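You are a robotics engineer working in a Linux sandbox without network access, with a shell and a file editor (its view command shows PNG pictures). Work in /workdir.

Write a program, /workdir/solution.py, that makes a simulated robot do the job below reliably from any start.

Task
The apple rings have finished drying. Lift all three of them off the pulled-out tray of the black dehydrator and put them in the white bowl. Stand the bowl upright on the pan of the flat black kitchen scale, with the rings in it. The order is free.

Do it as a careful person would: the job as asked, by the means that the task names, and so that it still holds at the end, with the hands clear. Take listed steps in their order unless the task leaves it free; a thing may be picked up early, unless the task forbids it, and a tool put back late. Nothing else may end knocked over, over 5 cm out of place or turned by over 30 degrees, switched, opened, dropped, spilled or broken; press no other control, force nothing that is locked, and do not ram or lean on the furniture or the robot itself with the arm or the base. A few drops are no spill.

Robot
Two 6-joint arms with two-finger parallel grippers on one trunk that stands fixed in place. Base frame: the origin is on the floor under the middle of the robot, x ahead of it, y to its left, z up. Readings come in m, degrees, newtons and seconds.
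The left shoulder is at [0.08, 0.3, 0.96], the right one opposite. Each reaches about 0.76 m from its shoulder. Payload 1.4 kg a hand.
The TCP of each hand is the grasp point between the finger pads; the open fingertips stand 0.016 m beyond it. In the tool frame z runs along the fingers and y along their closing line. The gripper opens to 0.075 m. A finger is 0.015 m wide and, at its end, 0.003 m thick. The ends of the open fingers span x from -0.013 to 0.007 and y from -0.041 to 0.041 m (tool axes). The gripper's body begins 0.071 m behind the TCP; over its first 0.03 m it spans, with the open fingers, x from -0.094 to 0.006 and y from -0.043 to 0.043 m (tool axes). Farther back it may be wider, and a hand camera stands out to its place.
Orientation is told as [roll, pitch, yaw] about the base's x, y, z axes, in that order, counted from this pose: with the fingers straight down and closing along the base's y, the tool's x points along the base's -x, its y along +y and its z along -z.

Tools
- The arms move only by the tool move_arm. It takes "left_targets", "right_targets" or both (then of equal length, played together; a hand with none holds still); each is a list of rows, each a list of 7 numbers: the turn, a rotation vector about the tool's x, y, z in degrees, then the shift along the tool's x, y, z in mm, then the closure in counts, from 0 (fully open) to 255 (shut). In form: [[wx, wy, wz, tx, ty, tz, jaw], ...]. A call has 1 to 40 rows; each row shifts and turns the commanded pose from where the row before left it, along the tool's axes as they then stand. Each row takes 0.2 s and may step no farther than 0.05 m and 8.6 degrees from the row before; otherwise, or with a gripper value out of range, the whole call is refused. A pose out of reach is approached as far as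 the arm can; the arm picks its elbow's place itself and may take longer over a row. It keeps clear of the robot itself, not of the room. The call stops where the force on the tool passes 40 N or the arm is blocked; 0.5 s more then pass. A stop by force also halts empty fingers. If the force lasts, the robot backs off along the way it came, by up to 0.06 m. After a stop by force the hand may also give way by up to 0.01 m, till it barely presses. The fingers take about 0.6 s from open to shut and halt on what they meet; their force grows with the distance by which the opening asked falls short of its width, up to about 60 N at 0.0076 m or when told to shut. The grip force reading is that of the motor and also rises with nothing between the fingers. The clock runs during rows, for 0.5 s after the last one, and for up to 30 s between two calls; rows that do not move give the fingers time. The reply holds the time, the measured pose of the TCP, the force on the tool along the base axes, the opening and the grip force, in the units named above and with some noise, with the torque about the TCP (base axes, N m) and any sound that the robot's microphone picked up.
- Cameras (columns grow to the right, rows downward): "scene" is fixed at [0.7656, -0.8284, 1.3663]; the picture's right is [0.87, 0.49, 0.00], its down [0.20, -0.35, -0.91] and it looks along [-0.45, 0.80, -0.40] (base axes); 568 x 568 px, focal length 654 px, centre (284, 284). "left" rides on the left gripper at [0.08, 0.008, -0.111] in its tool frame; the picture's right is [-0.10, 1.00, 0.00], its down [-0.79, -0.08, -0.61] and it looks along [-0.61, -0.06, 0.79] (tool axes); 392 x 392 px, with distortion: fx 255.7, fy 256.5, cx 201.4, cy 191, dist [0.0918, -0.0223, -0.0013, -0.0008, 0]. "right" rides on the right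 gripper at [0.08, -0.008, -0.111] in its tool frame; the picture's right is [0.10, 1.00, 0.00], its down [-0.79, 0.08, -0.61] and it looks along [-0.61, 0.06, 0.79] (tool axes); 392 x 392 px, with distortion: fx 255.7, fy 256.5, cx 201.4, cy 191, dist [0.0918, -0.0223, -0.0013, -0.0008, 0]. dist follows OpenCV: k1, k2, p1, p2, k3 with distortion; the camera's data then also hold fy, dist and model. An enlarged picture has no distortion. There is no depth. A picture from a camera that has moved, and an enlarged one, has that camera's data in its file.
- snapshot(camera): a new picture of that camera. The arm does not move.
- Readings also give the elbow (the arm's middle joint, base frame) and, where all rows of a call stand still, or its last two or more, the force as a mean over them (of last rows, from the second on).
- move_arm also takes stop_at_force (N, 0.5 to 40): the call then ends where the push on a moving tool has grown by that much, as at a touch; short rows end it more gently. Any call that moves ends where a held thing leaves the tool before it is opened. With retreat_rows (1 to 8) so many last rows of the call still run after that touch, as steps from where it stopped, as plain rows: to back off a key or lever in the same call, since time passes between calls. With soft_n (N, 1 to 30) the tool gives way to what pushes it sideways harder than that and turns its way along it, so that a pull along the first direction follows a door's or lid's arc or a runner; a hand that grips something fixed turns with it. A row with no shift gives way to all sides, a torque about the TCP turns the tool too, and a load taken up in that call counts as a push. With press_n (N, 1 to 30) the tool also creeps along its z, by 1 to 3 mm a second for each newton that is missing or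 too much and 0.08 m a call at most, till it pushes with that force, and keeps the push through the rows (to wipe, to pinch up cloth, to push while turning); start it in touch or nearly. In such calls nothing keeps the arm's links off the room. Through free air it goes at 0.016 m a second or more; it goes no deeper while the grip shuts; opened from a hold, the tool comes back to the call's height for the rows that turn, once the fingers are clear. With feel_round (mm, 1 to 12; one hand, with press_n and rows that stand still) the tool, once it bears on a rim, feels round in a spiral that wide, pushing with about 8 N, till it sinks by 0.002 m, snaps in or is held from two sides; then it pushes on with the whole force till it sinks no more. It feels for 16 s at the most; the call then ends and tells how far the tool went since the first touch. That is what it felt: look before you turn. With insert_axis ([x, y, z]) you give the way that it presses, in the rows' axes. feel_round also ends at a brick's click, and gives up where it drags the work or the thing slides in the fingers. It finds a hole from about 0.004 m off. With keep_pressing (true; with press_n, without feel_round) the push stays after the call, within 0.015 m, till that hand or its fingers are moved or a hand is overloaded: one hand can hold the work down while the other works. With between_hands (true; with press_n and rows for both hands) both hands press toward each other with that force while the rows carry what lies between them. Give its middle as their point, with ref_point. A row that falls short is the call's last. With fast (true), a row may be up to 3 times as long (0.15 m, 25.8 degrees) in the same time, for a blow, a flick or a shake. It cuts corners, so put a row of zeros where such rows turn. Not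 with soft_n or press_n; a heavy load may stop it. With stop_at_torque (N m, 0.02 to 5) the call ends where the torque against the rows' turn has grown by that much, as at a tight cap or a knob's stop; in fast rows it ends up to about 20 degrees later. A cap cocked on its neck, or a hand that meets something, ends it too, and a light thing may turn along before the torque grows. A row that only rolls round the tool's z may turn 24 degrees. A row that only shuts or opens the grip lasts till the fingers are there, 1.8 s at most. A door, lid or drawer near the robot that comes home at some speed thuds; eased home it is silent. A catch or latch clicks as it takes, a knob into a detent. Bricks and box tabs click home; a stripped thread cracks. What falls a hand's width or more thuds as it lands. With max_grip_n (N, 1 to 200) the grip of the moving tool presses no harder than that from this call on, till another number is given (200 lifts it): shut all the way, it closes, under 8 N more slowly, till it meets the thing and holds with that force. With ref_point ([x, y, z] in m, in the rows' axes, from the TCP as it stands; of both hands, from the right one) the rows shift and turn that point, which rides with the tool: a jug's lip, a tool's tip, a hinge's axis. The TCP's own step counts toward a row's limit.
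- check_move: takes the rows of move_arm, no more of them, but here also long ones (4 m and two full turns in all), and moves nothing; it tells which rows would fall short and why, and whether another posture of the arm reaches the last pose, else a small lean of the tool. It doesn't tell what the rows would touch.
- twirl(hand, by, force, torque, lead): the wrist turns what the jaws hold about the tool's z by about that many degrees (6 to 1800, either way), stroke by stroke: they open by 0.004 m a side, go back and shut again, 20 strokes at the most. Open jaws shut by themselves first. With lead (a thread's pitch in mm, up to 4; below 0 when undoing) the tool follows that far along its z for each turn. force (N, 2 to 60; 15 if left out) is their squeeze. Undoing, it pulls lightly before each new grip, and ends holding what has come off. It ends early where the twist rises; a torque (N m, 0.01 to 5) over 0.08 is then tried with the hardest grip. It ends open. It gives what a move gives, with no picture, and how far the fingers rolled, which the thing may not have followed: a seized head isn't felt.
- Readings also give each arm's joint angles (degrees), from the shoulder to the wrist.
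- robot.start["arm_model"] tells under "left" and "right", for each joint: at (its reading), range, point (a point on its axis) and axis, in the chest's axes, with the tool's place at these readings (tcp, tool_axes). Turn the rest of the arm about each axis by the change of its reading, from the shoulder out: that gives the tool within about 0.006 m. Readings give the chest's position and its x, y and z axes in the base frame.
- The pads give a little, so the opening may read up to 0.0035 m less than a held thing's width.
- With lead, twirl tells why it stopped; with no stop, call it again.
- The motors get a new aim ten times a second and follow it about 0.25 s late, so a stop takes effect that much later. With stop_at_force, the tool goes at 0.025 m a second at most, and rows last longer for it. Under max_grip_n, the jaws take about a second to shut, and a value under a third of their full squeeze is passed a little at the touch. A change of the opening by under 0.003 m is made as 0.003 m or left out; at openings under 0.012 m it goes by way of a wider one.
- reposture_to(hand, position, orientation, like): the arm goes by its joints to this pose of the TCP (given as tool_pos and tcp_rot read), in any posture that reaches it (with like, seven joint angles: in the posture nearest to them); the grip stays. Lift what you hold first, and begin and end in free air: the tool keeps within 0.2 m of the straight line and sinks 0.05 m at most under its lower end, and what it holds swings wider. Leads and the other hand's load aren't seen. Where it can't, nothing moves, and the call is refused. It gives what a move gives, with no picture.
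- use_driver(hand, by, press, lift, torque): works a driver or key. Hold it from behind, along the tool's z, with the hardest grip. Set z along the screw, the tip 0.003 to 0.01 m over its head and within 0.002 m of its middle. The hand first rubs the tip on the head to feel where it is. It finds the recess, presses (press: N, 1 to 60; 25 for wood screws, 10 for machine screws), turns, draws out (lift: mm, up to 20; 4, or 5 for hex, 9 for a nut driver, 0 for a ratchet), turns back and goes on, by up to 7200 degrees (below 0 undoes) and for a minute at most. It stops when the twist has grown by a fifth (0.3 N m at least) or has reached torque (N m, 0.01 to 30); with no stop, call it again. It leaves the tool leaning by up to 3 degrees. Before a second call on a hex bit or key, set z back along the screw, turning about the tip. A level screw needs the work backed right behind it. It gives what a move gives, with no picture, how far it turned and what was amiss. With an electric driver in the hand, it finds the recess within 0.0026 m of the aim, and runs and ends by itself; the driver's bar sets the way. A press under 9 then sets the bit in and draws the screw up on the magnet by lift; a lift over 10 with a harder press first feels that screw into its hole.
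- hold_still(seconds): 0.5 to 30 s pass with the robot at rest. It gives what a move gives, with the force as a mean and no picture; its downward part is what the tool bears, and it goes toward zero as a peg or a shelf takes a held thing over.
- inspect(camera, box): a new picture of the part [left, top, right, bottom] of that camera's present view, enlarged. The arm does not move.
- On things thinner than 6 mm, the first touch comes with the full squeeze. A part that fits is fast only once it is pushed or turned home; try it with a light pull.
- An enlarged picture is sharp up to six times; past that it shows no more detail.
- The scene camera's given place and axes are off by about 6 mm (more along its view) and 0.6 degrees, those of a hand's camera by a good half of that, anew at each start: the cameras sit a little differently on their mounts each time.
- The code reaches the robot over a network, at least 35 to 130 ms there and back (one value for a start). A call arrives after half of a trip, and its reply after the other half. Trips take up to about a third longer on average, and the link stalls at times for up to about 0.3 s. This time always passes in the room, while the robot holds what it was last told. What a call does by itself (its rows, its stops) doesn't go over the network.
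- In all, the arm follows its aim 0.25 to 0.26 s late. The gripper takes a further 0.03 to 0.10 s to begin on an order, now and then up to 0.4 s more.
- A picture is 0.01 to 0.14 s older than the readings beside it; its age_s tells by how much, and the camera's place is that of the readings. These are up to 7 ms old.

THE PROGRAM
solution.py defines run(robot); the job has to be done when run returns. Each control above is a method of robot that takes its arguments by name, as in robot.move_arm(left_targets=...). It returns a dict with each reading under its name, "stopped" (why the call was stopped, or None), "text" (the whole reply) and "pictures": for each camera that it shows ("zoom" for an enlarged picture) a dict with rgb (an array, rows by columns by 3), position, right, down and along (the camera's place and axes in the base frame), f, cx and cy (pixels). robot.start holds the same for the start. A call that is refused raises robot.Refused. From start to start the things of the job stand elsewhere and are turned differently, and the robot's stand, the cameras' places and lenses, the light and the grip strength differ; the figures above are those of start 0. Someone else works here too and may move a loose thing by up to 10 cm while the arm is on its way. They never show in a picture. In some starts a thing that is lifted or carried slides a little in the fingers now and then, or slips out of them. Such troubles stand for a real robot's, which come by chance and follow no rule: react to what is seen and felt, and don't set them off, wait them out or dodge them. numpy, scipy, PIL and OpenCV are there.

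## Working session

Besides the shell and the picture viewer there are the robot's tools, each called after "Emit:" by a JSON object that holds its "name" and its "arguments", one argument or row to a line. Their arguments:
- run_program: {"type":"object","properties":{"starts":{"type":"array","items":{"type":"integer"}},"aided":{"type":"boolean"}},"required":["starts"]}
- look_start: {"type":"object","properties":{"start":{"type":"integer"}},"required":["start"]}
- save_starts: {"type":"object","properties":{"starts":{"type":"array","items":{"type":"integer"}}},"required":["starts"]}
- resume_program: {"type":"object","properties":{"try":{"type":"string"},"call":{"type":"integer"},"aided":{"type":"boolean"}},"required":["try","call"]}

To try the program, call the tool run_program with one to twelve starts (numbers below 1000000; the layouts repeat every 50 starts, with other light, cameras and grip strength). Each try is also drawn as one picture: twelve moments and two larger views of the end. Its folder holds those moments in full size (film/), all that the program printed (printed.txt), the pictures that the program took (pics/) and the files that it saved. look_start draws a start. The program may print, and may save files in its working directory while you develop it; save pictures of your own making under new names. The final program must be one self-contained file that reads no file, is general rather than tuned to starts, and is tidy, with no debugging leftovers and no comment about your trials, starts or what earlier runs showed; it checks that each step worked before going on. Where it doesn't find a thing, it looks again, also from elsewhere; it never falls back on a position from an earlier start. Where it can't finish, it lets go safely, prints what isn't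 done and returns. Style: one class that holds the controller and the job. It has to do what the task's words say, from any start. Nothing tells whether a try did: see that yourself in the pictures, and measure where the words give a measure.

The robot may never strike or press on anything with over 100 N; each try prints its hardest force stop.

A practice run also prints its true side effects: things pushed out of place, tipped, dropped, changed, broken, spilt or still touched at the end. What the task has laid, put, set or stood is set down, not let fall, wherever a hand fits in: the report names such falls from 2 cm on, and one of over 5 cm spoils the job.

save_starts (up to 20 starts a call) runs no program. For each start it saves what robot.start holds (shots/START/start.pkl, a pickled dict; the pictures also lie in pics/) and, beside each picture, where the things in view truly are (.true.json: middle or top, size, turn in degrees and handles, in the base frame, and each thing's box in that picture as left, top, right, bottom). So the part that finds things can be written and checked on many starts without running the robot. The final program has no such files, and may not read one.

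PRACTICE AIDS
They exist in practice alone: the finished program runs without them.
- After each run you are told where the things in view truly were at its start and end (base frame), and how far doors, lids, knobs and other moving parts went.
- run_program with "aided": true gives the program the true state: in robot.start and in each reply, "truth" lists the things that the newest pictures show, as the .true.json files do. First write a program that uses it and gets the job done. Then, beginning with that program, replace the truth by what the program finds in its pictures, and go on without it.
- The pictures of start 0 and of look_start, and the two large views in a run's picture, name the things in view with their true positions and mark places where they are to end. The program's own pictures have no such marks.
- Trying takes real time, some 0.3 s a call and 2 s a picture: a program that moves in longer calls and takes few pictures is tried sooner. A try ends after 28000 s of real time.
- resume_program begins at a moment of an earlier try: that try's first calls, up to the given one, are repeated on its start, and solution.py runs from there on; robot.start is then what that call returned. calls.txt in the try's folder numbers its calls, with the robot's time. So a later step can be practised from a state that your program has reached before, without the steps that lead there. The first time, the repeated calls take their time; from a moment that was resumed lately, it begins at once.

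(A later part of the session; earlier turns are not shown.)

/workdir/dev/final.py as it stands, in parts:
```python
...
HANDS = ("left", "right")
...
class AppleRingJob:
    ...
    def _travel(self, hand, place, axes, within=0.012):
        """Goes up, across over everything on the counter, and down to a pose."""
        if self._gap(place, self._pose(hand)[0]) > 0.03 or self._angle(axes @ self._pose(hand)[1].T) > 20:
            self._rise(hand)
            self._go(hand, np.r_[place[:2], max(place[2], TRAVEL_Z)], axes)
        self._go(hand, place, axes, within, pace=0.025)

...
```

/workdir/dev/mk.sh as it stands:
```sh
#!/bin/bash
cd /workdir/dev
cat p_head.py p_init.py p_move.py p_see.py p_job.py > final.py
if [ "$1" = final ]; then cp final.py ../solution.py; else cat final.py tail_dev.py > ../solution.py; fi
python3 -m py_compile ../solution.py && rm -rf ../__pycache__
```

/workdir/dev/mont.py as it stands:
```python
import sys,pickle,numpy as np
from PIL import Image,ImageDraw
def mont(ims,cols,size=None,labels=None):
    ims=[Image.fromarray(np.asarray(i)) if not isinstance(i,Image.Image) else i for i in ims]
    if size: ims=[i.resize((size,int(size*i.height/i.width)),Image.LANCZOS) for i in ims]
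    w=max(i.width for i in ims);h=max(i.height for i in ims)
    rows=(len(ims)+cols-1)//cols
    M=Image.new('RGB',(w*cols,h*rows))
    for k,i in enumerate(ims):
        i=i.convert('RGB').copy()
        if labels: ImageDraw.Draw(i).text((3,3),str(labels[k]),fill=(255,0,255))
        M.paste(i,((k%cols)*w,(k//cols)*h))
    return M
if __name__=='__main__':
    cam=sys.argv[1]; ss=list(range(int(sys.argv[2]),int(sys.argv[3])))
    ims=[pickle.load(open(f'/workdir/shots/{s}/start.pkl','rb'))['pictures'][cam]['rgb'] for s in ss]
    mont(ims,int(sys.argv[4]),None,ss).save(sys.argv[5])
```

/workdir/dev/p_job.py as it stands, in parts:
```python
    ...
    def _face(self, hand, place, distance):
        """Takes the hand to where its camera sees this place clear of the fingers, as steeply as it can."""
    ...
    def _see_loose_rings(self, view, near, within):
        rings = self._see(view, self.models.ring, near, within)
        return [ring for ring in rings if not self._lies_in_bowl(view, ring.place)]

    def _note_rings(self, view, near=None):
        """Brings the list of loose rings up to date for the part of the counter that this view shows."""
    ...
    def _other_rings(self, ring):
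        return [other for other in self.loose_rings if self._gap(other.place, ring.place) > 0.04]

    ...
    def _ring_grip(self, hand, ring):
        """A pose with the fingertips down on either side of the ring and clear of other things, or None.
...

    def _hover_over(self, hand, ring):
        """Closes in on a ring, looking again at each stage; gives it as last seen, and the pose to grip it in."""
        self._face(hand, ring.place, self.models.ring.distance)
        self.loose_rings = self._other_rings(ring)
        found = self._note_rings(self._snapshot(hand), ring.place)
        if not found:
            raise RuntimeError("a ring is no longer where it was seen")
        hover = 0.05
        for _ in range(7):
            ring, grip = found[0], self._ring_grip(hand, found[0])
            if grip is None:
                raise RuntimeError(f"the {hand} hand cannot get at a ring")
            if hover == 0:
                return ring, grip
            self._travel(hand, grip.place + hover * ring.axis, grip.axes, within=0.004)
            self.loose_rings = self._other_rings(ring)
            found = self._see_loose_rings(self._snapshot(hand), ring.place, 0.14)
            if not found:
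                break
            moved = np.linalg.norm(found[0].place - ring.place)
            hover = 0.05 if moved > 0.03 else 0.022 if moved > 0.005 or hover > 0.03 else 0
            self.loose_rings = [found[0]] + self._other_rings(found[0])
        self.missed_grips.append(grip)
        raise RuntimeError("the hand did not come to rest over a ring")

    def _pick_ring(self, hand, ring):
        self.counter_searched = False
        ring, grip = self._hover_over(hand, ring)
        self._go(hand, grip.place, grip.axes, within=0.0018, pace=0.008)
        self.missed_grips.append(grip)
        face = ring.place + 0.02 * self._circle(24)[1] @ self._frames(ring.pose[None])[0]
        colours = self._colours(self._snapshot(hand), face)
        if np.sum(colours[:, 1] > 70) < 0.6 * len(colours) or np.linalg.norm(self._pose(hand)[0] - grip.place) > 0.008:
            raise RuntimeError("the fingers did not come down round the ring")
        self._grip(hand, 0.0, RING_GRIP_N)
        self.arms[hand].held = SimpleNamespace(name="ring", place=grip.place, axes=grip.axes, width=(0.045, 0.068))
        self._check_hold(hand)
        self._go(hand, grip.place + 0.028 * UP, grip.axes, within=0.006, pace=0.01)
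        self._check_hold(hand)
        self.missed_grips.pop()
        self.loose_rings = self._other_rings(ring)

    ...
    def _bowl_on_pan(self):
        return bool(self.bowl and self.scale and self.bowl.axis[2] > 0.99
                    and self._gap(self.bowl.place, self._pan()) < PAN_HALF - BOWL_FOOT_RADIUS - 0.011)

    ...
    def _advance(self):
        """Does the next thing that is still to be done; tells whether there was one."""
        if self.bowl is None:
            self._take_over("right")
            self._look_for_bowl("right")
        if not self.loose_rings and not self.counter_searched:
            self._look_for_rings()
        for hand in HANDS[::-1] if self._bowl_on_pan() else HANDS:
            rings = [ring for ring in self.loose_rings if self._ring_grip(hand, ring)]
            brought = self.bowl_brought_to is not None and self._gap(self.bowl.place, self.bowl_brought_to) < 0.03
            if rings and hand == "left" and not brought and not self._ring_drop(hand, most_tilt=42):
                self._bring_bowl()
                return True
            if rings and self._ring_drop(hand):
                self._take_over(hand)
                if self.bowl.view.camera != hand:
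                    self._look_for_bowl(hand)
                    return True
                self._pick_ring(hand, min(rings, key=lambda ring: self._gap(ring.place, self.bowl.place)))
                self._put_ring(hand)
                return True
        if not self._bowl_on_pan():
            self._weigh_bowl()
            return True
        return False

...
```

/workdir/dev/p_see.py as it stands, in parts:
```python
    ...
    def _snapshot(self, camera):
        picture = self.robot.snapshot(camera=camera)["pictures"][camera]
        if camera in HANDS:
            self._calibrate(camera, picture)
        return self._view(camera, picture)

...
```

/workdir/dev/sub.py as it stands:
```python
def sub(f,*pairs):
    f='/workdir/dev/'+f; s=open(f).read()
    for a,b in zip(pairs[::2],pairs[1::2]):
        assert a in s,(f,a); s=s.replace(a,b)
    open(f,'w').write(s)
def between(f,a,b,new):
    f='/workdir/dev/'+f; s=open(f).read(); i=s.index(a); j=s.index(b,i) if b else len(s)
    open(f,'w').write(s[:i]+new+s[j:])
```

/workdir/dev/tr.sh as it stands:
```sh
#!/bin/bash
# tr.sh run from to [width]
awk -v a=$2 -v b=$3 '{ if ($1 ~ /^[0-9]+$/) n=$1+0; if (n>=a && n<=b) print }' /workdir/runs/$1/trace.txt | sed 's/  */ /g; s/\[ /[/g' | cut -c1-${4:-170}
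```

Emit:
{"name": "run_program", "arguments": {
  "starts": [73,74,75,76,77,78],
  "aided": true
}}

```text
start 73: the program ran to its end; ended at 516 s after 248 calls; force stops 0; side effects: apple ring was let fall 5 cm into its place; picture: runs/014_start73/film.png
truly, at the start (base frame, m): apple ring middle [0.49, 0.145, 0.931], turned -90.0 degrees; apple ring middle [0.49, 0.25, 0.931], turned -90.0 degrees; apple ring middle [0.475, 0.06, 0.931], turned -90.0 degrees; used dish middle [0.453, -0.151, 0.944], turned -89.0 degrees; kitchen scale pan top [0.498, -0.33, 0.928], turned -90.0 degrees; kitchen scale tare button middle [0.394, -0.385, 0.929], slid to -0.0 (shut 0.0, open 0.002); kitchen scale middle [0.48, -0.33, 0.919], turned -90.0 degrees; bottom drying tray middle [0.607, 0.15, 0.931], turned -180.0 degrees; top left unit drawer middle [0.558, 0.38, 0.781], slid to 0.0 (shut 0.0, open 0.475); dehydrator door middle [0.647, 0.15, 1.243], turned to 192.0 degrees (shut 0.0, open 192.0)
truly, at the end (base frame, m): apple ring middle [0.495, -0.326, 0.945], turned -165.0 degrees; apple ring middle [0.544, -0.31, 0.968], turned 157.0 degrees; apple ring middle [0.5, -0.329, 0.939], turned -155.0 degrees; used dish middle [0.5, -0.329, 0.962], turned -124.0 degrees; kitchen scale tare button middle [0.394, -0.385, 0.929], slid to -0.0 (shut 0.0, open 0.002); kitchen scale middle [0.48, -0.33, 0.919], turned -90.0 degrees; bottom drying tray middle [0.607, 0.15, 0.931], turned -180.0 degrees; cutting board middle [0.63, 0.525, 0.917], turned -87.0 degrees; dehydrator door middle [0.647, 0.15, 1.243], turned to 192.0 degrees (shut 0.0, open 192.0)
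truly, parts that move: kitchen scale tare button slides from 0 (shut) to 2 (open) mm: -0 at the start, -0 to -0 on the way, -0 at the end; top left unit drawer slides from 0 (shut) to 475 (open) mm: 0 at the start, 0 to 0 on the way, 0 at the end; dehydrator door turns from 0 (shut) to 192 (open) degrees: 192 at the start, 192 to 192 on the way, 192 at the end
Trying again, as DROPPED ring at 0.079.
Trying again, as DROPPED bowl at 0.108.
Trying again, as the scale is not to be seen beneath the bowl.
Not sure: no ring lies about, but only 2 were seen to go into the bowl.
calls 248 pics 86 t 515.8 cal [True, True]

start 74: the program ran to its end; ended at 271 s after 181 calls; force stops 0; side effects: none; picture: runs/014_start74/film.png
truly, at the start (base frame, m): apple ring middle [0.49, 0.145, 0.931], turned -90.0 degrees; apple ring middle [0.49, 0.25, 0.931], turned -90.0 degrees; apple ring middle [0.475, 0.06, 0.931], turned -90.0 degrees; used dish middle [0.448, -0.147, 0.944], turned 83.0 degrees; kitchen scale pan top [0.498, -0.33, 0.928], turned -90.0 degrees; kitchen scale tare button middle [0.394, -0.385, 0.929], slid to -0.0 (shut 0.0, open 0.002); kitchen scale middle [0.48, -0.33, 0.919], turned -90.0 degrees; bottom drying tray middle [0.607, 0.15, 0.931], turned -180.0 degrees; top left unit drawer middle [0.558, 0.38, 0.781], slid to 0.0 (shut 0.0, open 0.475); cutting board middle [0.63, 0.525, 0.917], turned -87.0 degrees; dehydrator door middle [0.647, 0.15, 1.243], turned to 192.0 degrees (shut 0.0, open 192.0)
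truly, at the end (base frame, m): apple ring middle [0.494, -0.325, 0.945], turned -156.0 degrees; apple ring middle [0.499, -0.32, 0.951], turned 26.0 degrees; apple ring middle [0.495, -0.33, 0.939], turned -147.0 degrees; used dish middle [0.494, -0.331, 0.962], turned 52.0 degrees; kitchen scale tare button middle [0.394, -0.385, 0.929], slid to -0.0 (shut 0.0, open 0.002); kitchen scale middle [0.48, -0.33, 0.919], turned -90.0 degrees; bottom drying tray middle [0.607, 0.15, 0.931], turned -180.0 degrees; dehydrator door middle [0.647, 0.15, 1.243], turned to 192.0 degrees (shut 0.0, open 192.0)
truly, parts that move: kitchen scale tare button slides from 0 (shut) to 2 (open) mm: -0 at the start, -0 to -0 on the way, -0 at the end; top left unit drawer slides from 0 (shut) to 475 (open) mm: 0 at the start, 0 to 0 on the way, 0 at the end; dehydrator door turns from 0 (shut) to 192 (open) degrees: 192 at the start, 192 to 192 on the way, 192 at the end
Trying again, as DROPPED ring at 0.093.
Trying again, as DROPPED bowl at 0.089.
calls 181 pics 52 t 268.1 cal [True, True]

start 75: the program ran to its end; ended at 637 s after 296 calls; force stops 0; side effects: none; picture: runs/014_start75/film.png
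truly, at the start (base frame, m): apple ring middle [0.59, 0.195, 0.931], turned -90.0 degrees; apple ring middle [0.59, 0.3, 0.931], turned -90.0 degrees; apple ring middle [0.575, 0.11, 0.931], turned -90.0 degrees; used dish middle [0.487, -0.104, 0.944], turned -1.0 degrees; kitchen scale pan top [0.598, -0.28, 0.928], turned -90.0 degrees; kitchen scale tare button middle [0.494, -0.335, 0.929], slid to -0.0 (shut 0.0, open 0.002); kitchen scale middle [0.58, -0.28, 0.919], turned -90.0 degrees; top left unit drawer middle [0.658, 0.43, 0.781], slid to 0.0 (shut 0.0, open 0.475); bottom drying tray middle [0.707, 0.2, 0.931], turned -180.0 degrees; right middle cupboard door middle [0.459, -0.495, 0.511], turned to 0.0 degrees (shut 0.0, open 108.0)
truly, at the end (base frame, m): apple ring middle [0.517, -0.153, 0.934], turned -129.0 degrees; used dish top [0.516, -0.162, 0.927], turned -16.0 degrees; apple ring middle [0.57, -0.05, 0.913], turned -41.0 degrees; apple ring middle [0.517, -0.161, 0.93], turned -127.0 degrees; used dish middle [0.516, -0.155, 0.952], turned -16.0 degrees; kitchen scale pan top [0.598, -0.28, 0.928], turned -90.0 degrees; kitchen scale tare button middle [0.494, -0.335, 0.929], slid to -0.0 (shut 0.0, open 0.002); kitchen scale middle [0.58, -0.28, 0.919], turned -90.0 degrees; bottom drying tray middle [0.707, 0.2, 0.931], turned 180.0 degrees
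truly, parts that move: kitchen scale tare button slides from 0 (shut) to 2 (open) mm: -0 at the start, -0 to -0 on the way, -0 at the end; top left unit drawer slides from 0 (shut) to 475 (open) mm: 0 at the start, 0 to 0 on the way, 0 at the end; right middle cupboard door turns from 0 (shut) to 108 (open) degrees: 0 at the start, 0 to 0 on the way, 0 at the end; dehydrator door turns from 0 (shut) to 192 (open) degrees: 192 at the start, 192 to 192 on the way, 192 at the end; left middle cupboard door turns from 0 (shut) to 108 (open) degrees: 0 at the start, 0 to 0 on the way, 0 at the end; second left unit drawer slides from 0 (shut) to 475 (open) mm: -0 at the start, -0 to -0 on the way, -0 at the end
Trying again, as DROPPED ring at 0.100.
Trying again, as DROPPED bowl at 0.113.
Trying again, as a ring is no longer where it was seen.
Trying again, as a ring is no longer where it was seen.
Trying again, as a ring is no longer where it was seen.
Trying again, as a ring is no longer where it was seen.
Trying again, as a ring is no longer where it was seen.
Trying again, as a ring is no longer where it was seen.
Trying again, as a ring is no longer where it was seen.
Trying again, as a ring is no longer where it was seen.
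Trying again, as a ring is no longer where it was seen.
Trying again, as a ring is no longer where it was seen.
Trying again, as a ring is no longer where it was seen.
Trying again, as a ring is no longer where it was seen.
Trying again, as a ring is no longer where it was seen.
Trying again, as a ring is no longer where it was seen.
Trying again, as a ring is no longer where it was seen.
Trying again, as a ring is no longer where it was seen.
Trying again, as a ring is no longer where it was seen.
Trying again, as a ring is no longer where it was seen.
Trying again, as a ring is no longer where it was seen.
Trying again, as a ring is no longer where it was seen.
Trying again, as a ring is no longer where it was seen.
Trying again, as a ring is no longer where it was seen.
Trying again, as a ring is no longer where it was seen.
Trying again, as a ring is no longer where it was seen.
Not sure: no ring lies about, but only 2 were seen to go into the bowl.
Not done: the bowl does not stand on the scale's pan.
calls 296 pics 101 t 636.5 cal [True, True]

start 76: the program ran to its end; ended at 492 s after 232 calls; force stops 0; side effects: apple ring was let fall 4 cm into its place; picture: runs/014_start76/film.png
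truly, at the start (base frame, m): apple ring middle [0.54, 0.195, 0.931], turned -90.0 degrees; apple ring middle [0.54, 0.3, 0.931], turned -90.0 degrees; apple ring middle [0.525, 0.11, 0.931], turned -90.0 degrees; used dish middle [0.467, -0.093, 0.944], turned 171.0 degrees; kitchen scale pan top [0.548, -0.28, 0.928], turned -90.0 degrees; kitchen scale tare button middle [0.444, -0.335, 0.929], slid to -0.0 (shut 0.0, open 0.002); kitchen scale middle [0.53, -0.28, 0.919], turned -90.0 degrees; top left unit drawer middle [0.608, 0.43, 0.781], slid to 0.0 (shut 0.0, open 0.475); bottom drying tray middle [0.657, 0.2, 0.931], turned -180.0 degrees; second left unit drawer middle [0.608, 0.43, 0.637], slid to -0.0 (shut 0.0, open 0.475); right middle cupboard door middle [0.409, -0.495, 0.511], turned to 0.0 degrees (shut 0.0, open 108.0)
truly, at the end (base frame, m): apple ring middle [0.554, -0.28, 0.939], turned -150.0 degrees; used dish top [0.553, -0.282, 0.936], turned 132.0 degrees; apple ring middle [0.597, -0.262, 0.968], turned 160.0 degrees; apple ring middle [0.548, -0.279, 0.945], turned -164.0 degrees; used dish middle [0.553, -0.282, 0.962], turned 132.0 degrees; kitchen scale tare button middle [0.444, -0.335, 0.929], slid to -0.0 (shut 0.0, open 0.002); kitchen scale middle [0.53, -0.28, 0.919], turned -90.0 degrees; bottom drying tray middle [0.657, 0.2, 0.931], turned -180.0 degrees; top left unit drawer middle [0.608, 0.43, 0.781], slid to 0.0 (shut 0.0, open 0.475)
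truly, parts that move: kitchen scale tare button slides from 0 (shut) to 2 (open) mm: -0 at the start, -0 to -0 on the way, -0 at the end; top left unit drawer slides from 0 (shut) to 475 (open) mm: 0 at the start, 0 to 0 on the way, 0 at the end; second left unit drawer slides from 0 (shut) to 475 (open) mm: -0 at the start, -0 to -0 on the way, -0 at the end; right middle cupboard door turns from 0 (shut) to 108 (open) degrees: 0 at the start, 0 to 0 on the way, 0 at the end; dehydrator door turns from 0 (shut) to 192 (open) degrees: 192 at the start, 192 to 192 on the way, 192 at the end; left middle cupboard door turns from 0 (shut) to 108 (open) degrees: 0 at the start, 0 to 0 on the way, 0 at the end
Trying again, as DROPPED ring at 0.076.
Trying again, as DROPPED bowl at 0.107.
Not sure: no ring lies about, but only 2 were seen to go into the bowl.
calls 232 pics 86 t 492.3 cal [True, True]

start 77: the program ran to its end; ended at 413 s after 210 calls; force stops 0; side effects: none; picture: runs/014_start77/film.png
truly, at the start (base frame, m): apple ring middle [0.54, 0.245, 0.931], turned -90.0 degrees; apple ring middle [0.54, 0.35, 0.931], turned -90.0 degrees; apple ring middle [0.525, 0.16, 0.931], turned -90.0 degrees; used dish middle [0.526, -0.049, 0.944], turned -97.0 degrees; kitchen scale pan top [0.548, -0.23, 0.928], turned -90.0 degrees; kitchen scale tare button middle [0.444, -0.285, 0.929], slid to -0.0 (shut 0.0, open 0.002); kitchen scale middle [0.53, -0.23, 0.919], turned -90.0 degrees; bottom drying tray middle [0.657, 0.25, 0.931], turned -180.0 degrees; top left unit drawer middle [0.608, 0.48, 0.781], slid to 0.0 (shut 0.0, open 0.475); right middle cupboard door middle [0.409, -0.445, 0.511], turned to 0.0 degrees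 (shut 0.0, open 108.0); second left unit drawer middle [0.608, 0.48, 0.637], slid to -0.0 (shut 0.0, open 0.475)
truly, at the end (base frame, m): apple ring middle [0.556, -0.226, 0.945], turned -128.0 degrees; used dish top [0.551, -0.226, 0.936], turned -124.0 degrees; apple ring middle [0.558, -0.238, 0.951], turned -175.0 degrees; apple ring middle [0.553, -0.227, 0.939], turned -122.0 degrees; used dish middle [0.551, -0.226, 0.962], turned -124.0 degrees; kitchen scale tare button middle [0.444, -0.285, 0.929], slid to -0.0 (shut 0.0, open 0.002); kitchen scale middle [0.53, -0.23, 0.919], turned -90.0 degrees; bottom drying tray middle [0.657, 0.25, 0.931], turned -180.0 degrees; dehydrator door middle [0.697, 0.25, 1.243], turned to 192.0 degrees (shut 0.0, open 192.0); top left unit drawer middle [0.608, 0.48, 0.781], slid to 0.0 (shut 0.0, open 0.475)
truly, parts that move: kitchen scale tare button slides from 0 (shut) to 2 (open) mm: -0 at the start, -0 to -0 on the way, -0 at the end; top left unit drawer slides from 0 (shut) to 475 (open) mm: 0 at the start, 0 to 0 on the way, 0 at the end; right middle cupboard door turns from 0 (shut) to 108 (open) degrees: 0 at the start, 0 to 0 on the way, 0 at the end; second left unit drawer slides from 0 (shut) to 475 (open) mm: -0 at the start, -0 to -0 on the way, -0 at the end; dehydrator door turns from 0 (shut) to 192 (open) degrees: 192 at the start, 192 to 192 on the way, 192 at the end
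Trying again, as the left arm stopped: stopped in row 6 (left hand): the held thing left the tool; the commanded pose is now the measured one.
Trying again, as the left arm stopped: stopped in row 3 (left hand): the held thing left the tool; the commanded pose is now the measured one.
Trying again, as the left arm stopped: stopped in row 2 (left hand): the held thing left the tool; the commanded pose is now the measured one.
Not sure: no ring lies about, but only 1 were seen to go into the bowl.
calls 210 pics 68 t 413.3 cal [True, True]

start 78: the program ran to its end; ended at 290 s after 206 calls; force stops 0; side effects: none; picture: runs/014_start78/film.png
truly, at the start (base frame, m): apple ring middle [0.54, 0.145, 0.931], turned -90.0 degrees; apple ring middle [0.54, 0.25, 0.931], turned -90.0 degrees; apple ring middle [0.525, 0.06, 0.931], turned -90.0 degrees; used dish middle [0.518, -0.134, 0.944], turned -180.0 degrees; kitchen scale pan top [0.548, -0.33, 0.928], turned -90.0 degrees; kitchen scale tare button middle [0.444, -0.385, 0.929], slid to -0.0 (shut 0.0, open 0.002); kitchen scale middle [0.53, -0.33, 0.919], turned -90.0 degrees; top left unit drawer middle [0.608, 0.38, 0.781], slid to 0.0 (shut 0.0, open 0.475); bottom drying tray middle [0.657, 0.15, 0.931], turned -180.0 degrees; second left unit drawer middle [0.608, 0.38, 0.637], slid to -0.0 (shut 0.0, open 0.475); cutting board middle [0.68, 0.525, 0.917], turned -87.0 degrees; left middle cupboard door middle [0.409, -0.095, 0.511], turned to 0.0 degrees (shut 0.0, open 108.0)
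truly, at the end (base frame, m): apple ring middle [0.554, -0.336, 0.945], turned -164.0 degrees; apple ring middle [0.561, -0.333, 0.951], turned 26.0 degrees; apple ring middle [0.553, -0.34, 0.939], turned -164.0 degrees; used dish middle [0.551, -0.34, 0.962], turned 133.0 degrees; kitchen scale tare button middle [0.444, -0.385, 0.929], slid to -0.0 (shut 0.0, open 0.002); kitchen scale middle [0.53, -0.33, 0.919], turned -90.0 degrees; bottom drying tray middle [0.657, 0.15, 0.931], turned -180.0 degrees
truly, parts that move: kitchen scale tare button slides from 0 (shut) to 2 (open) mm: -0 at the start, -0 to -0 on the way, -0 at the end; top left unit drawer slides from 0 (shut) to 475 (open) mm: 0 at the start, 0 to 0 on the way, 0 at the end; second left unit drawer slides from 0 (shut) to 475 (open) mm: -0 at the start, -0 to -0 on the way, -0 at the end; left middle cupboard door turns from 0 (shut) to 108 (open) degrees: 0 at the start, 0 to 0 on the way, 0 at the end; dehydrator door turns from 0 (shut) to 192 (open) degrees: 192 at the start, 192 to 192 on the way, 192 at the end
Trying again, as DROPPED ring at 0.102.
Trying again, as DROPPED bowl at 0.110.
calls 206 pics 54 t 286.7 cal [True, True]
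```

```bash
cd /workdir/dev && grep -n "DROPPED" ../runs/014_start75/trace.txt | head -3; ./tr.sh 014_start75 84 135 230 | grep -v ' go \|grip' | cut -c1-200 | head -42
```

```text
110:116 t171   !! DROPPED bowl at 0.113
111:116 t171  !! DROPPED bowl at 0.113
87 t119 _CLEAR_HANDS
89 t123 _LOOK_FOR_RINGS
90 t123 FIND s ring [572.3 -80.9 939.1] s0.96 tilt[-0.8 -0.7] e[2.3 -30.9 23.1]; ('true', [0.57, -0.05, 0.913], 180)
92 t126 FIND l ring [563.3 -38.1 918.6] s0.98 tilt[2.5 -0.8] e[-6.7 11.9 2.6]; [490.5 -129.8 916.6] s0.70 tilt[3.4 -3.1] e[10.5 -6.8 -13.4]; ('true', [0.57, -0.05, 0.913], 180)
92 t126 FIND l bowl ('true', [0.476, -0.12, 0.944], 0)
92 t126 FIND l bowl [486.2 -117.5 905.3] s0.90 tilt[-2.2 -0.3] e[10.2 2.5 -4.7];
92 t126 _WEIGH_BOWL
94 t132 FIND s scale ('true', [0.58, -0.28, 0.919], 0)
96 t138 FIND r scale ('true', [0.58, -0.28, 0.919], 0)
98 t144 FIND r scale [585.4 -287.9 924.6] s0.81 tilt[0.6 0.5] e[5.4 -7.9 -3.4];
100 t150 FIND r bowl [477.1 -120.1 913.8] s0.96 tilt[-0. -0.3] e[1.1 -0.1 3.8];
100 t150 _CARRY_BOWL
104 t156 FIND r bowl [482.4 -123.5 916.4] s0.86 tilt[-0.4 0.3] e[6.4 -3.5 6.4];
109 t162 HELD s0.73 foot [-6.7 53.6 73.6] tilt [-2.2 -2.2] ([0.479, -0.128, 0.946], 3)
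113 t166 HELD s0.71 foot [-6.1 54. 73.5] tilt [0.1 -0.1] ([0.478, -0.122, 0.972], 1)
116 t171 !! DROPPED bowl at 0.113
116 t171 !! DROPPED bowl at 0.113
116 t171 _CLEAR_HANDS
120 t176 _BRING_BOWL
122 t179 FIND l bowl [527.6 -159.4 915.7] s0.82 tilt[-2.1 14.9] e[11.6 -4.4 -2.3]; ('true', [0.516, -0.155, 0.952], 16)
122 t179 ROOM None [0.015] [[0.516, -0.155, 0.952]]
125 t186 FIND r scale [585.8 -284. 926.1] s0.78 tilt[0.6 -0.2] e[5.8 -4. -1.9];
127 t192 FIND r bowl [516.1 -165.7 923. ] s0.81 tilt[0.2 15. ] e[0.1 -10.7 5. ]; ('true', [0.516, -0.155, 0.952], 16)
127 t192 _PICK_RING right
129 t198 FIND r ring ('true', [0.517, -0.153, 0.934], 15) ('true', [0.57, -0.05, 0.913], 180) ('true', [0.517, -0.161, 0.93], 16)
129 t198 !! a ring is no longer where it was seen
129 t198 _CLEAR_HANDS
130 t205 _LOOK_FOR_RINGS
131 t205 FIND s ring [554.8 -42.6 909.1] s0.76 tilt[-0. -3.7] e[-15.2 7.4 -6.9]; ('true', [0.517, -0.153, 0.934], 15) ('true', [0.57, -0.05, 0.913], 180) ('true', [0.517, -0.161, 0.93], 16)
134 t209 FIND l ring [571.1 -36.2 920.5] s0.98 tilt[-0.6 -0. ] e[1.1 13.8 4.5]; [543.1 -172.8 922.3] s0.72 tilt[-2.2 7.4] e[26.1 -11.8 -10.7]; ('true', [0.517, -0.153, 0.934], 15) ('true', [0.57, -0.0
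134 t209 FIND l bowl ('true', [0.516, -0.155, 0.952], 16)
134 t209 FIND l bowl [528.6 -158.9 913.1] s0.82 tilt[-1.8 14.7] e[12.6 -3.9 -4.9]; ('true', [0.516, -0.155, 0.952], 16)
```

```bash
cd /workdir/dev && python3 vw.py 014_start75:90,92,122,127,129,131,134,137,139,141; ./tr.sh 014_start75 134 145 230 | grep -v 'grip' | cut -c1-160 | head -14
```

```text
134 t209 FIND l ring [571.1 -36.2 920.5] s0.98 tilt[-0.6 -0. ] e[1.1 13.8 4.5]; [543.1 -172.8 922.3] s0.72 tilt[-2.2 7.4] e[26.1 -11.8 -10.7]; ('true', [0.517, 
134 t209 FIND l bowl ('true', [0.516, -0.155, 0.952], 16)
134 t209 FIND l bowl [528.6 -158.9 913.1] s0.82 tilt[-1.8 14.7] e[12.6 -3.9 -4.9]; ('true', [0.516, -0.155, 0.952], 16)
136 t217 go l [300.1 299.9 1055. ] tilt15 n2 err [-1.1 0.6 -0.9] 0.2deg trail [-3.4 -0.7 4. ] w75.0
136 t217 _PICK_RING right
137 t219 go r [501.2 -67. 1035. ] tilt35 n1 err [-6.4 -1.9 -0. ] 0.6deg trail [3.2 2.5 -0.8] w74.7
138 t219 FIND r ring ('true', [0.517, -0.153, 0.934], 15) ('true', [0.57, -0.05, 0.913], 180) ('true', [0.517, -0.161, 0.93], 16)
138 t219 !! a ring is no longer where it was seen
138 t219 _CLEAR_HANDS
139 t226 go r [300.1 -300.1 1055. ] tilt15 n1 err [8. -0.3 -0.3] 0.5deg trail [-4.8 2.8 -0.5] w74.7
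139 t226 _LOOK_FOR_RINGS
140 t226 FIND s ring [555.3 -43.8 910.1] s0.78 tilt[0.3 -3.5] e[-14.7 6.2 -5.9]; ('true', [0.517, -0.153, 0.934], 15) ('true', [0.57, -0.05, 0.913], 180) ('true
142 t230 go l [482.2 -0.9 1037. ] tilt40 n2 err [1.6 -1.6 -0.8] 0.4deg trail [3. -5.3 -2.4] w75.0
143 t230 FIND l ring [568.3 -38.9 920.1] s0.98 tilt[-0. -0.1] e[-1.7 11.1 4.1]; [533.9 -164.9 927.7] s0.73 tilt[-0.1 7.2] e[16.9 -3.9 -5.3]; ('true', [0.517, -0
```

View /workdir/dev/a.png

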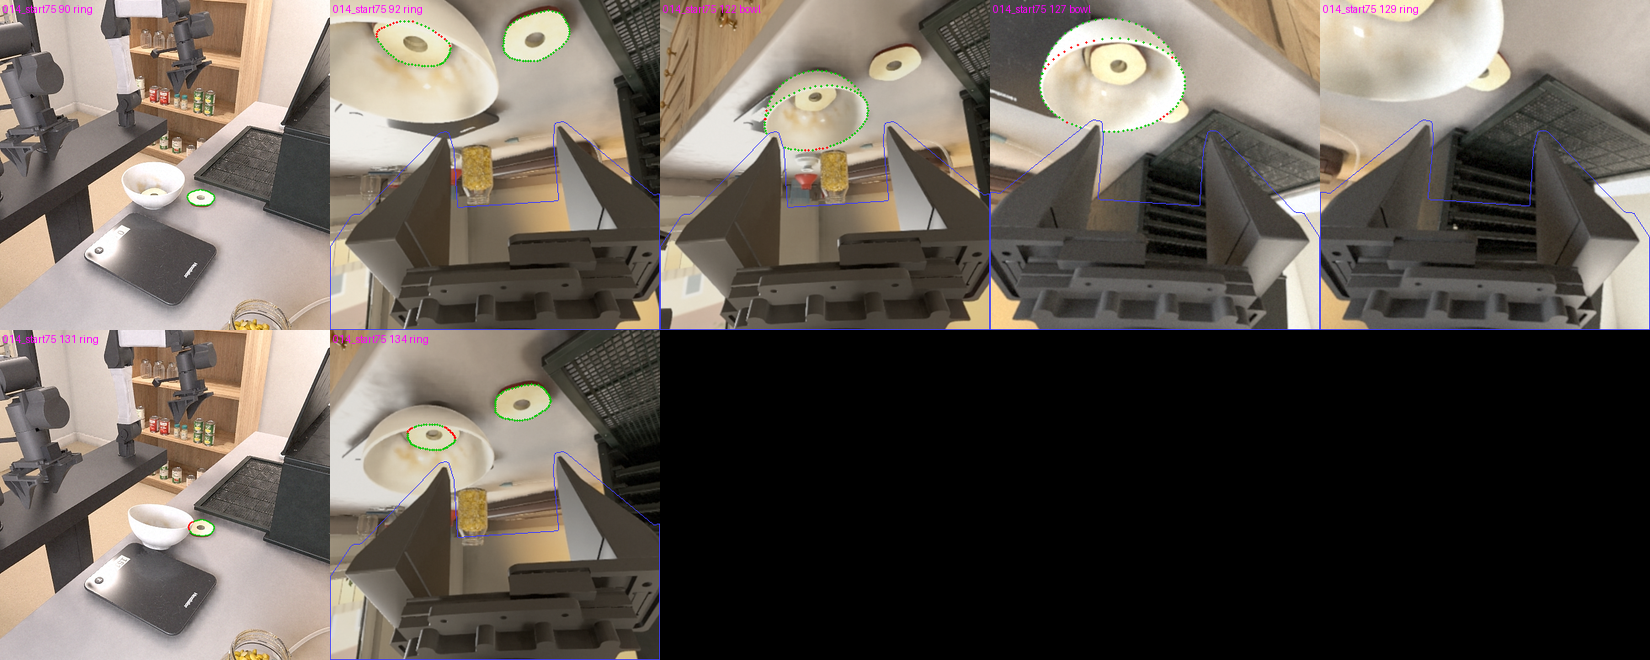

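```bash
cd /workdir/dev && python3 - <<'E'
from sub import *
between('p_job.py','    def _hover_over','    def _pick_ring','''    def _hover_over(self, hand, ring):
        """Closes in on a ring, looking again at each stage; gives it as last seen, and the pose to grip it in."""
        grip, hover = self._ring_grip(hand, ring), 0.05
        self._face(hand, ring.place, self.models.ring.distance)
        self.loose_rings = self._other_rings(ring)
        found = self._note_rings(self._snapshot(hand), ring.place)
        for _ in range(7):
            if not found:
                break
            ring, grip = found[0], self._ring_grip(hand, found[0])
            if grip is None:
                raise RuntimeError(f"the {hand} hand cannot get at a ring")
            if hover == 0:
                return ring, grip
            self._travel(hand, grip.place + hover * ring.axis, grip.axes, within=0.004)
            self.loose_rings = self._other_rings(ring)
            found = self._see_loose_rings(self._snapshot(hand), ring.place, 0.14)
            if found:
                moved = np.linalg.norm(found[0].place - ring.place)
                hover = 0.05 if moved > 0.03 else 0.022 if moved > 0.005 or hover > 0.03 else 0
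                self.loose_rings = [found[0]] + self._other_rings(found[0])
        self.missed_grips.append(grip)
        raise RuntimeError("a ring is not where it was seen")

''')
sub('p_job.py','for hand in HANDS[::-1] if self._bowl_on_pan() else HANDS:','for hand in ("right", "left") if self._bowl_on_pan() else ("left",):')
E
./mk.sh; ./tr.sh 014_start77 0 400 150 | grep -v ' go \|grip' | grep -B3 -A3 '!!' | cut -c1-170 | head -40
```

```text
18 t32 FIND l ring [526.6 160.3 923.5] s0.97 tilt[-0.9 -1. ] e[1.6 0.3 -10.5]; [541. 246.5 927.3] s0.97 tilt[-0.1 -0.4] e[1. 1.5 -6.7];
24 t40 _PUT_RING left
 TEXT time: 41.9 | left_tool_pos: [0.5343, 0.1256, 0.9801] | left_tcp_rot: [0.6, -40.6, -20.6] | left_wrist_force: [-0.4, 1.5, 0.4] | left_wrist_torqu
25 t42 !! the left arm stopped: stopped in row 6 (left hand): the held thing left the tool; the commanded pose is now the measured one
25 t42 _CLEAR_HANDS
29 t48 _PICK_RING left
31 t50 FIND l ring [536. 200.3 933.4] s0.91 tilt[2.5 7.8] e[-1. 2.3 -5.6]; [524.2 161.3 925.8] s0.69 tilt[-1.9 0.4] e[-0.8 1.3 -8.2]; ('true', [0.537,
--
38 t60 FIND l ring [534.5 198.4 940.2] s0.98 tilt[3.3 6.3] e[-2.5 0.4 1.2]; [522.7 162.4 934.3] s0.67 tilt[0.1 -0.5] e[-2.3 2.4 0.3]; ('true', [0.537,
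38 t60 FIND l bowl ('true', [0.526, -0.049, 0.944], 0)
 TEXT time: 68.2 | left_tool_pos: [0.5164, 0.1579, 0.9663] | left_tcp_rot: [3.2, -37.7, 41.4] | left_wrist_force: [-0.5, 0.9, -0.2] | left_wrist_torqu
42 t68 !! the left arm stopped: stopped in row 3 (left hand): the held thing left the tool; the commanded pose is now the measured one
42 t68 _CLEAR_HANDS
49 t77 _PICK_RING left
51 t79 FIND l ring [536. 207.1 933.9] s0.88 tilt[-1.5 9.7] e[1. 1.1 -5.1]; [531.7 169.7 928.1] s0.69 tilt[-3. 0.3] e[0.7 -0.3 -5.9]; ('true', [0.535, 
--
65 t101 _PUT_RING left
71 t106 FIND l bowl [526.2 -45.4 906.8] s0.90 tilt[1.9 -0.4] e[0.2 3.6 -3.2];
 TEXT time: 112.1 | left_tool_pos: [0.5309, -0.0491, 0.9421] | left_tcp_rot: [1.5, -36.3, -37.6] | left_wrist_force: [-4.6, 4.1, -2.5] | left_wrist_to
73 t112 !! the left arm stopped: stopped in row 2 (left hand): the held thing left the tool; the commanded pose is now the measured one
73 t112 _CLEAR_HANDS
82 t125 _PICK_RING left
84 t127 FIND l ring [536.5 348.6 929.8] s0.95 tilt[-0.9 2.2] e[-3.5 -1.4 -4.2];
```

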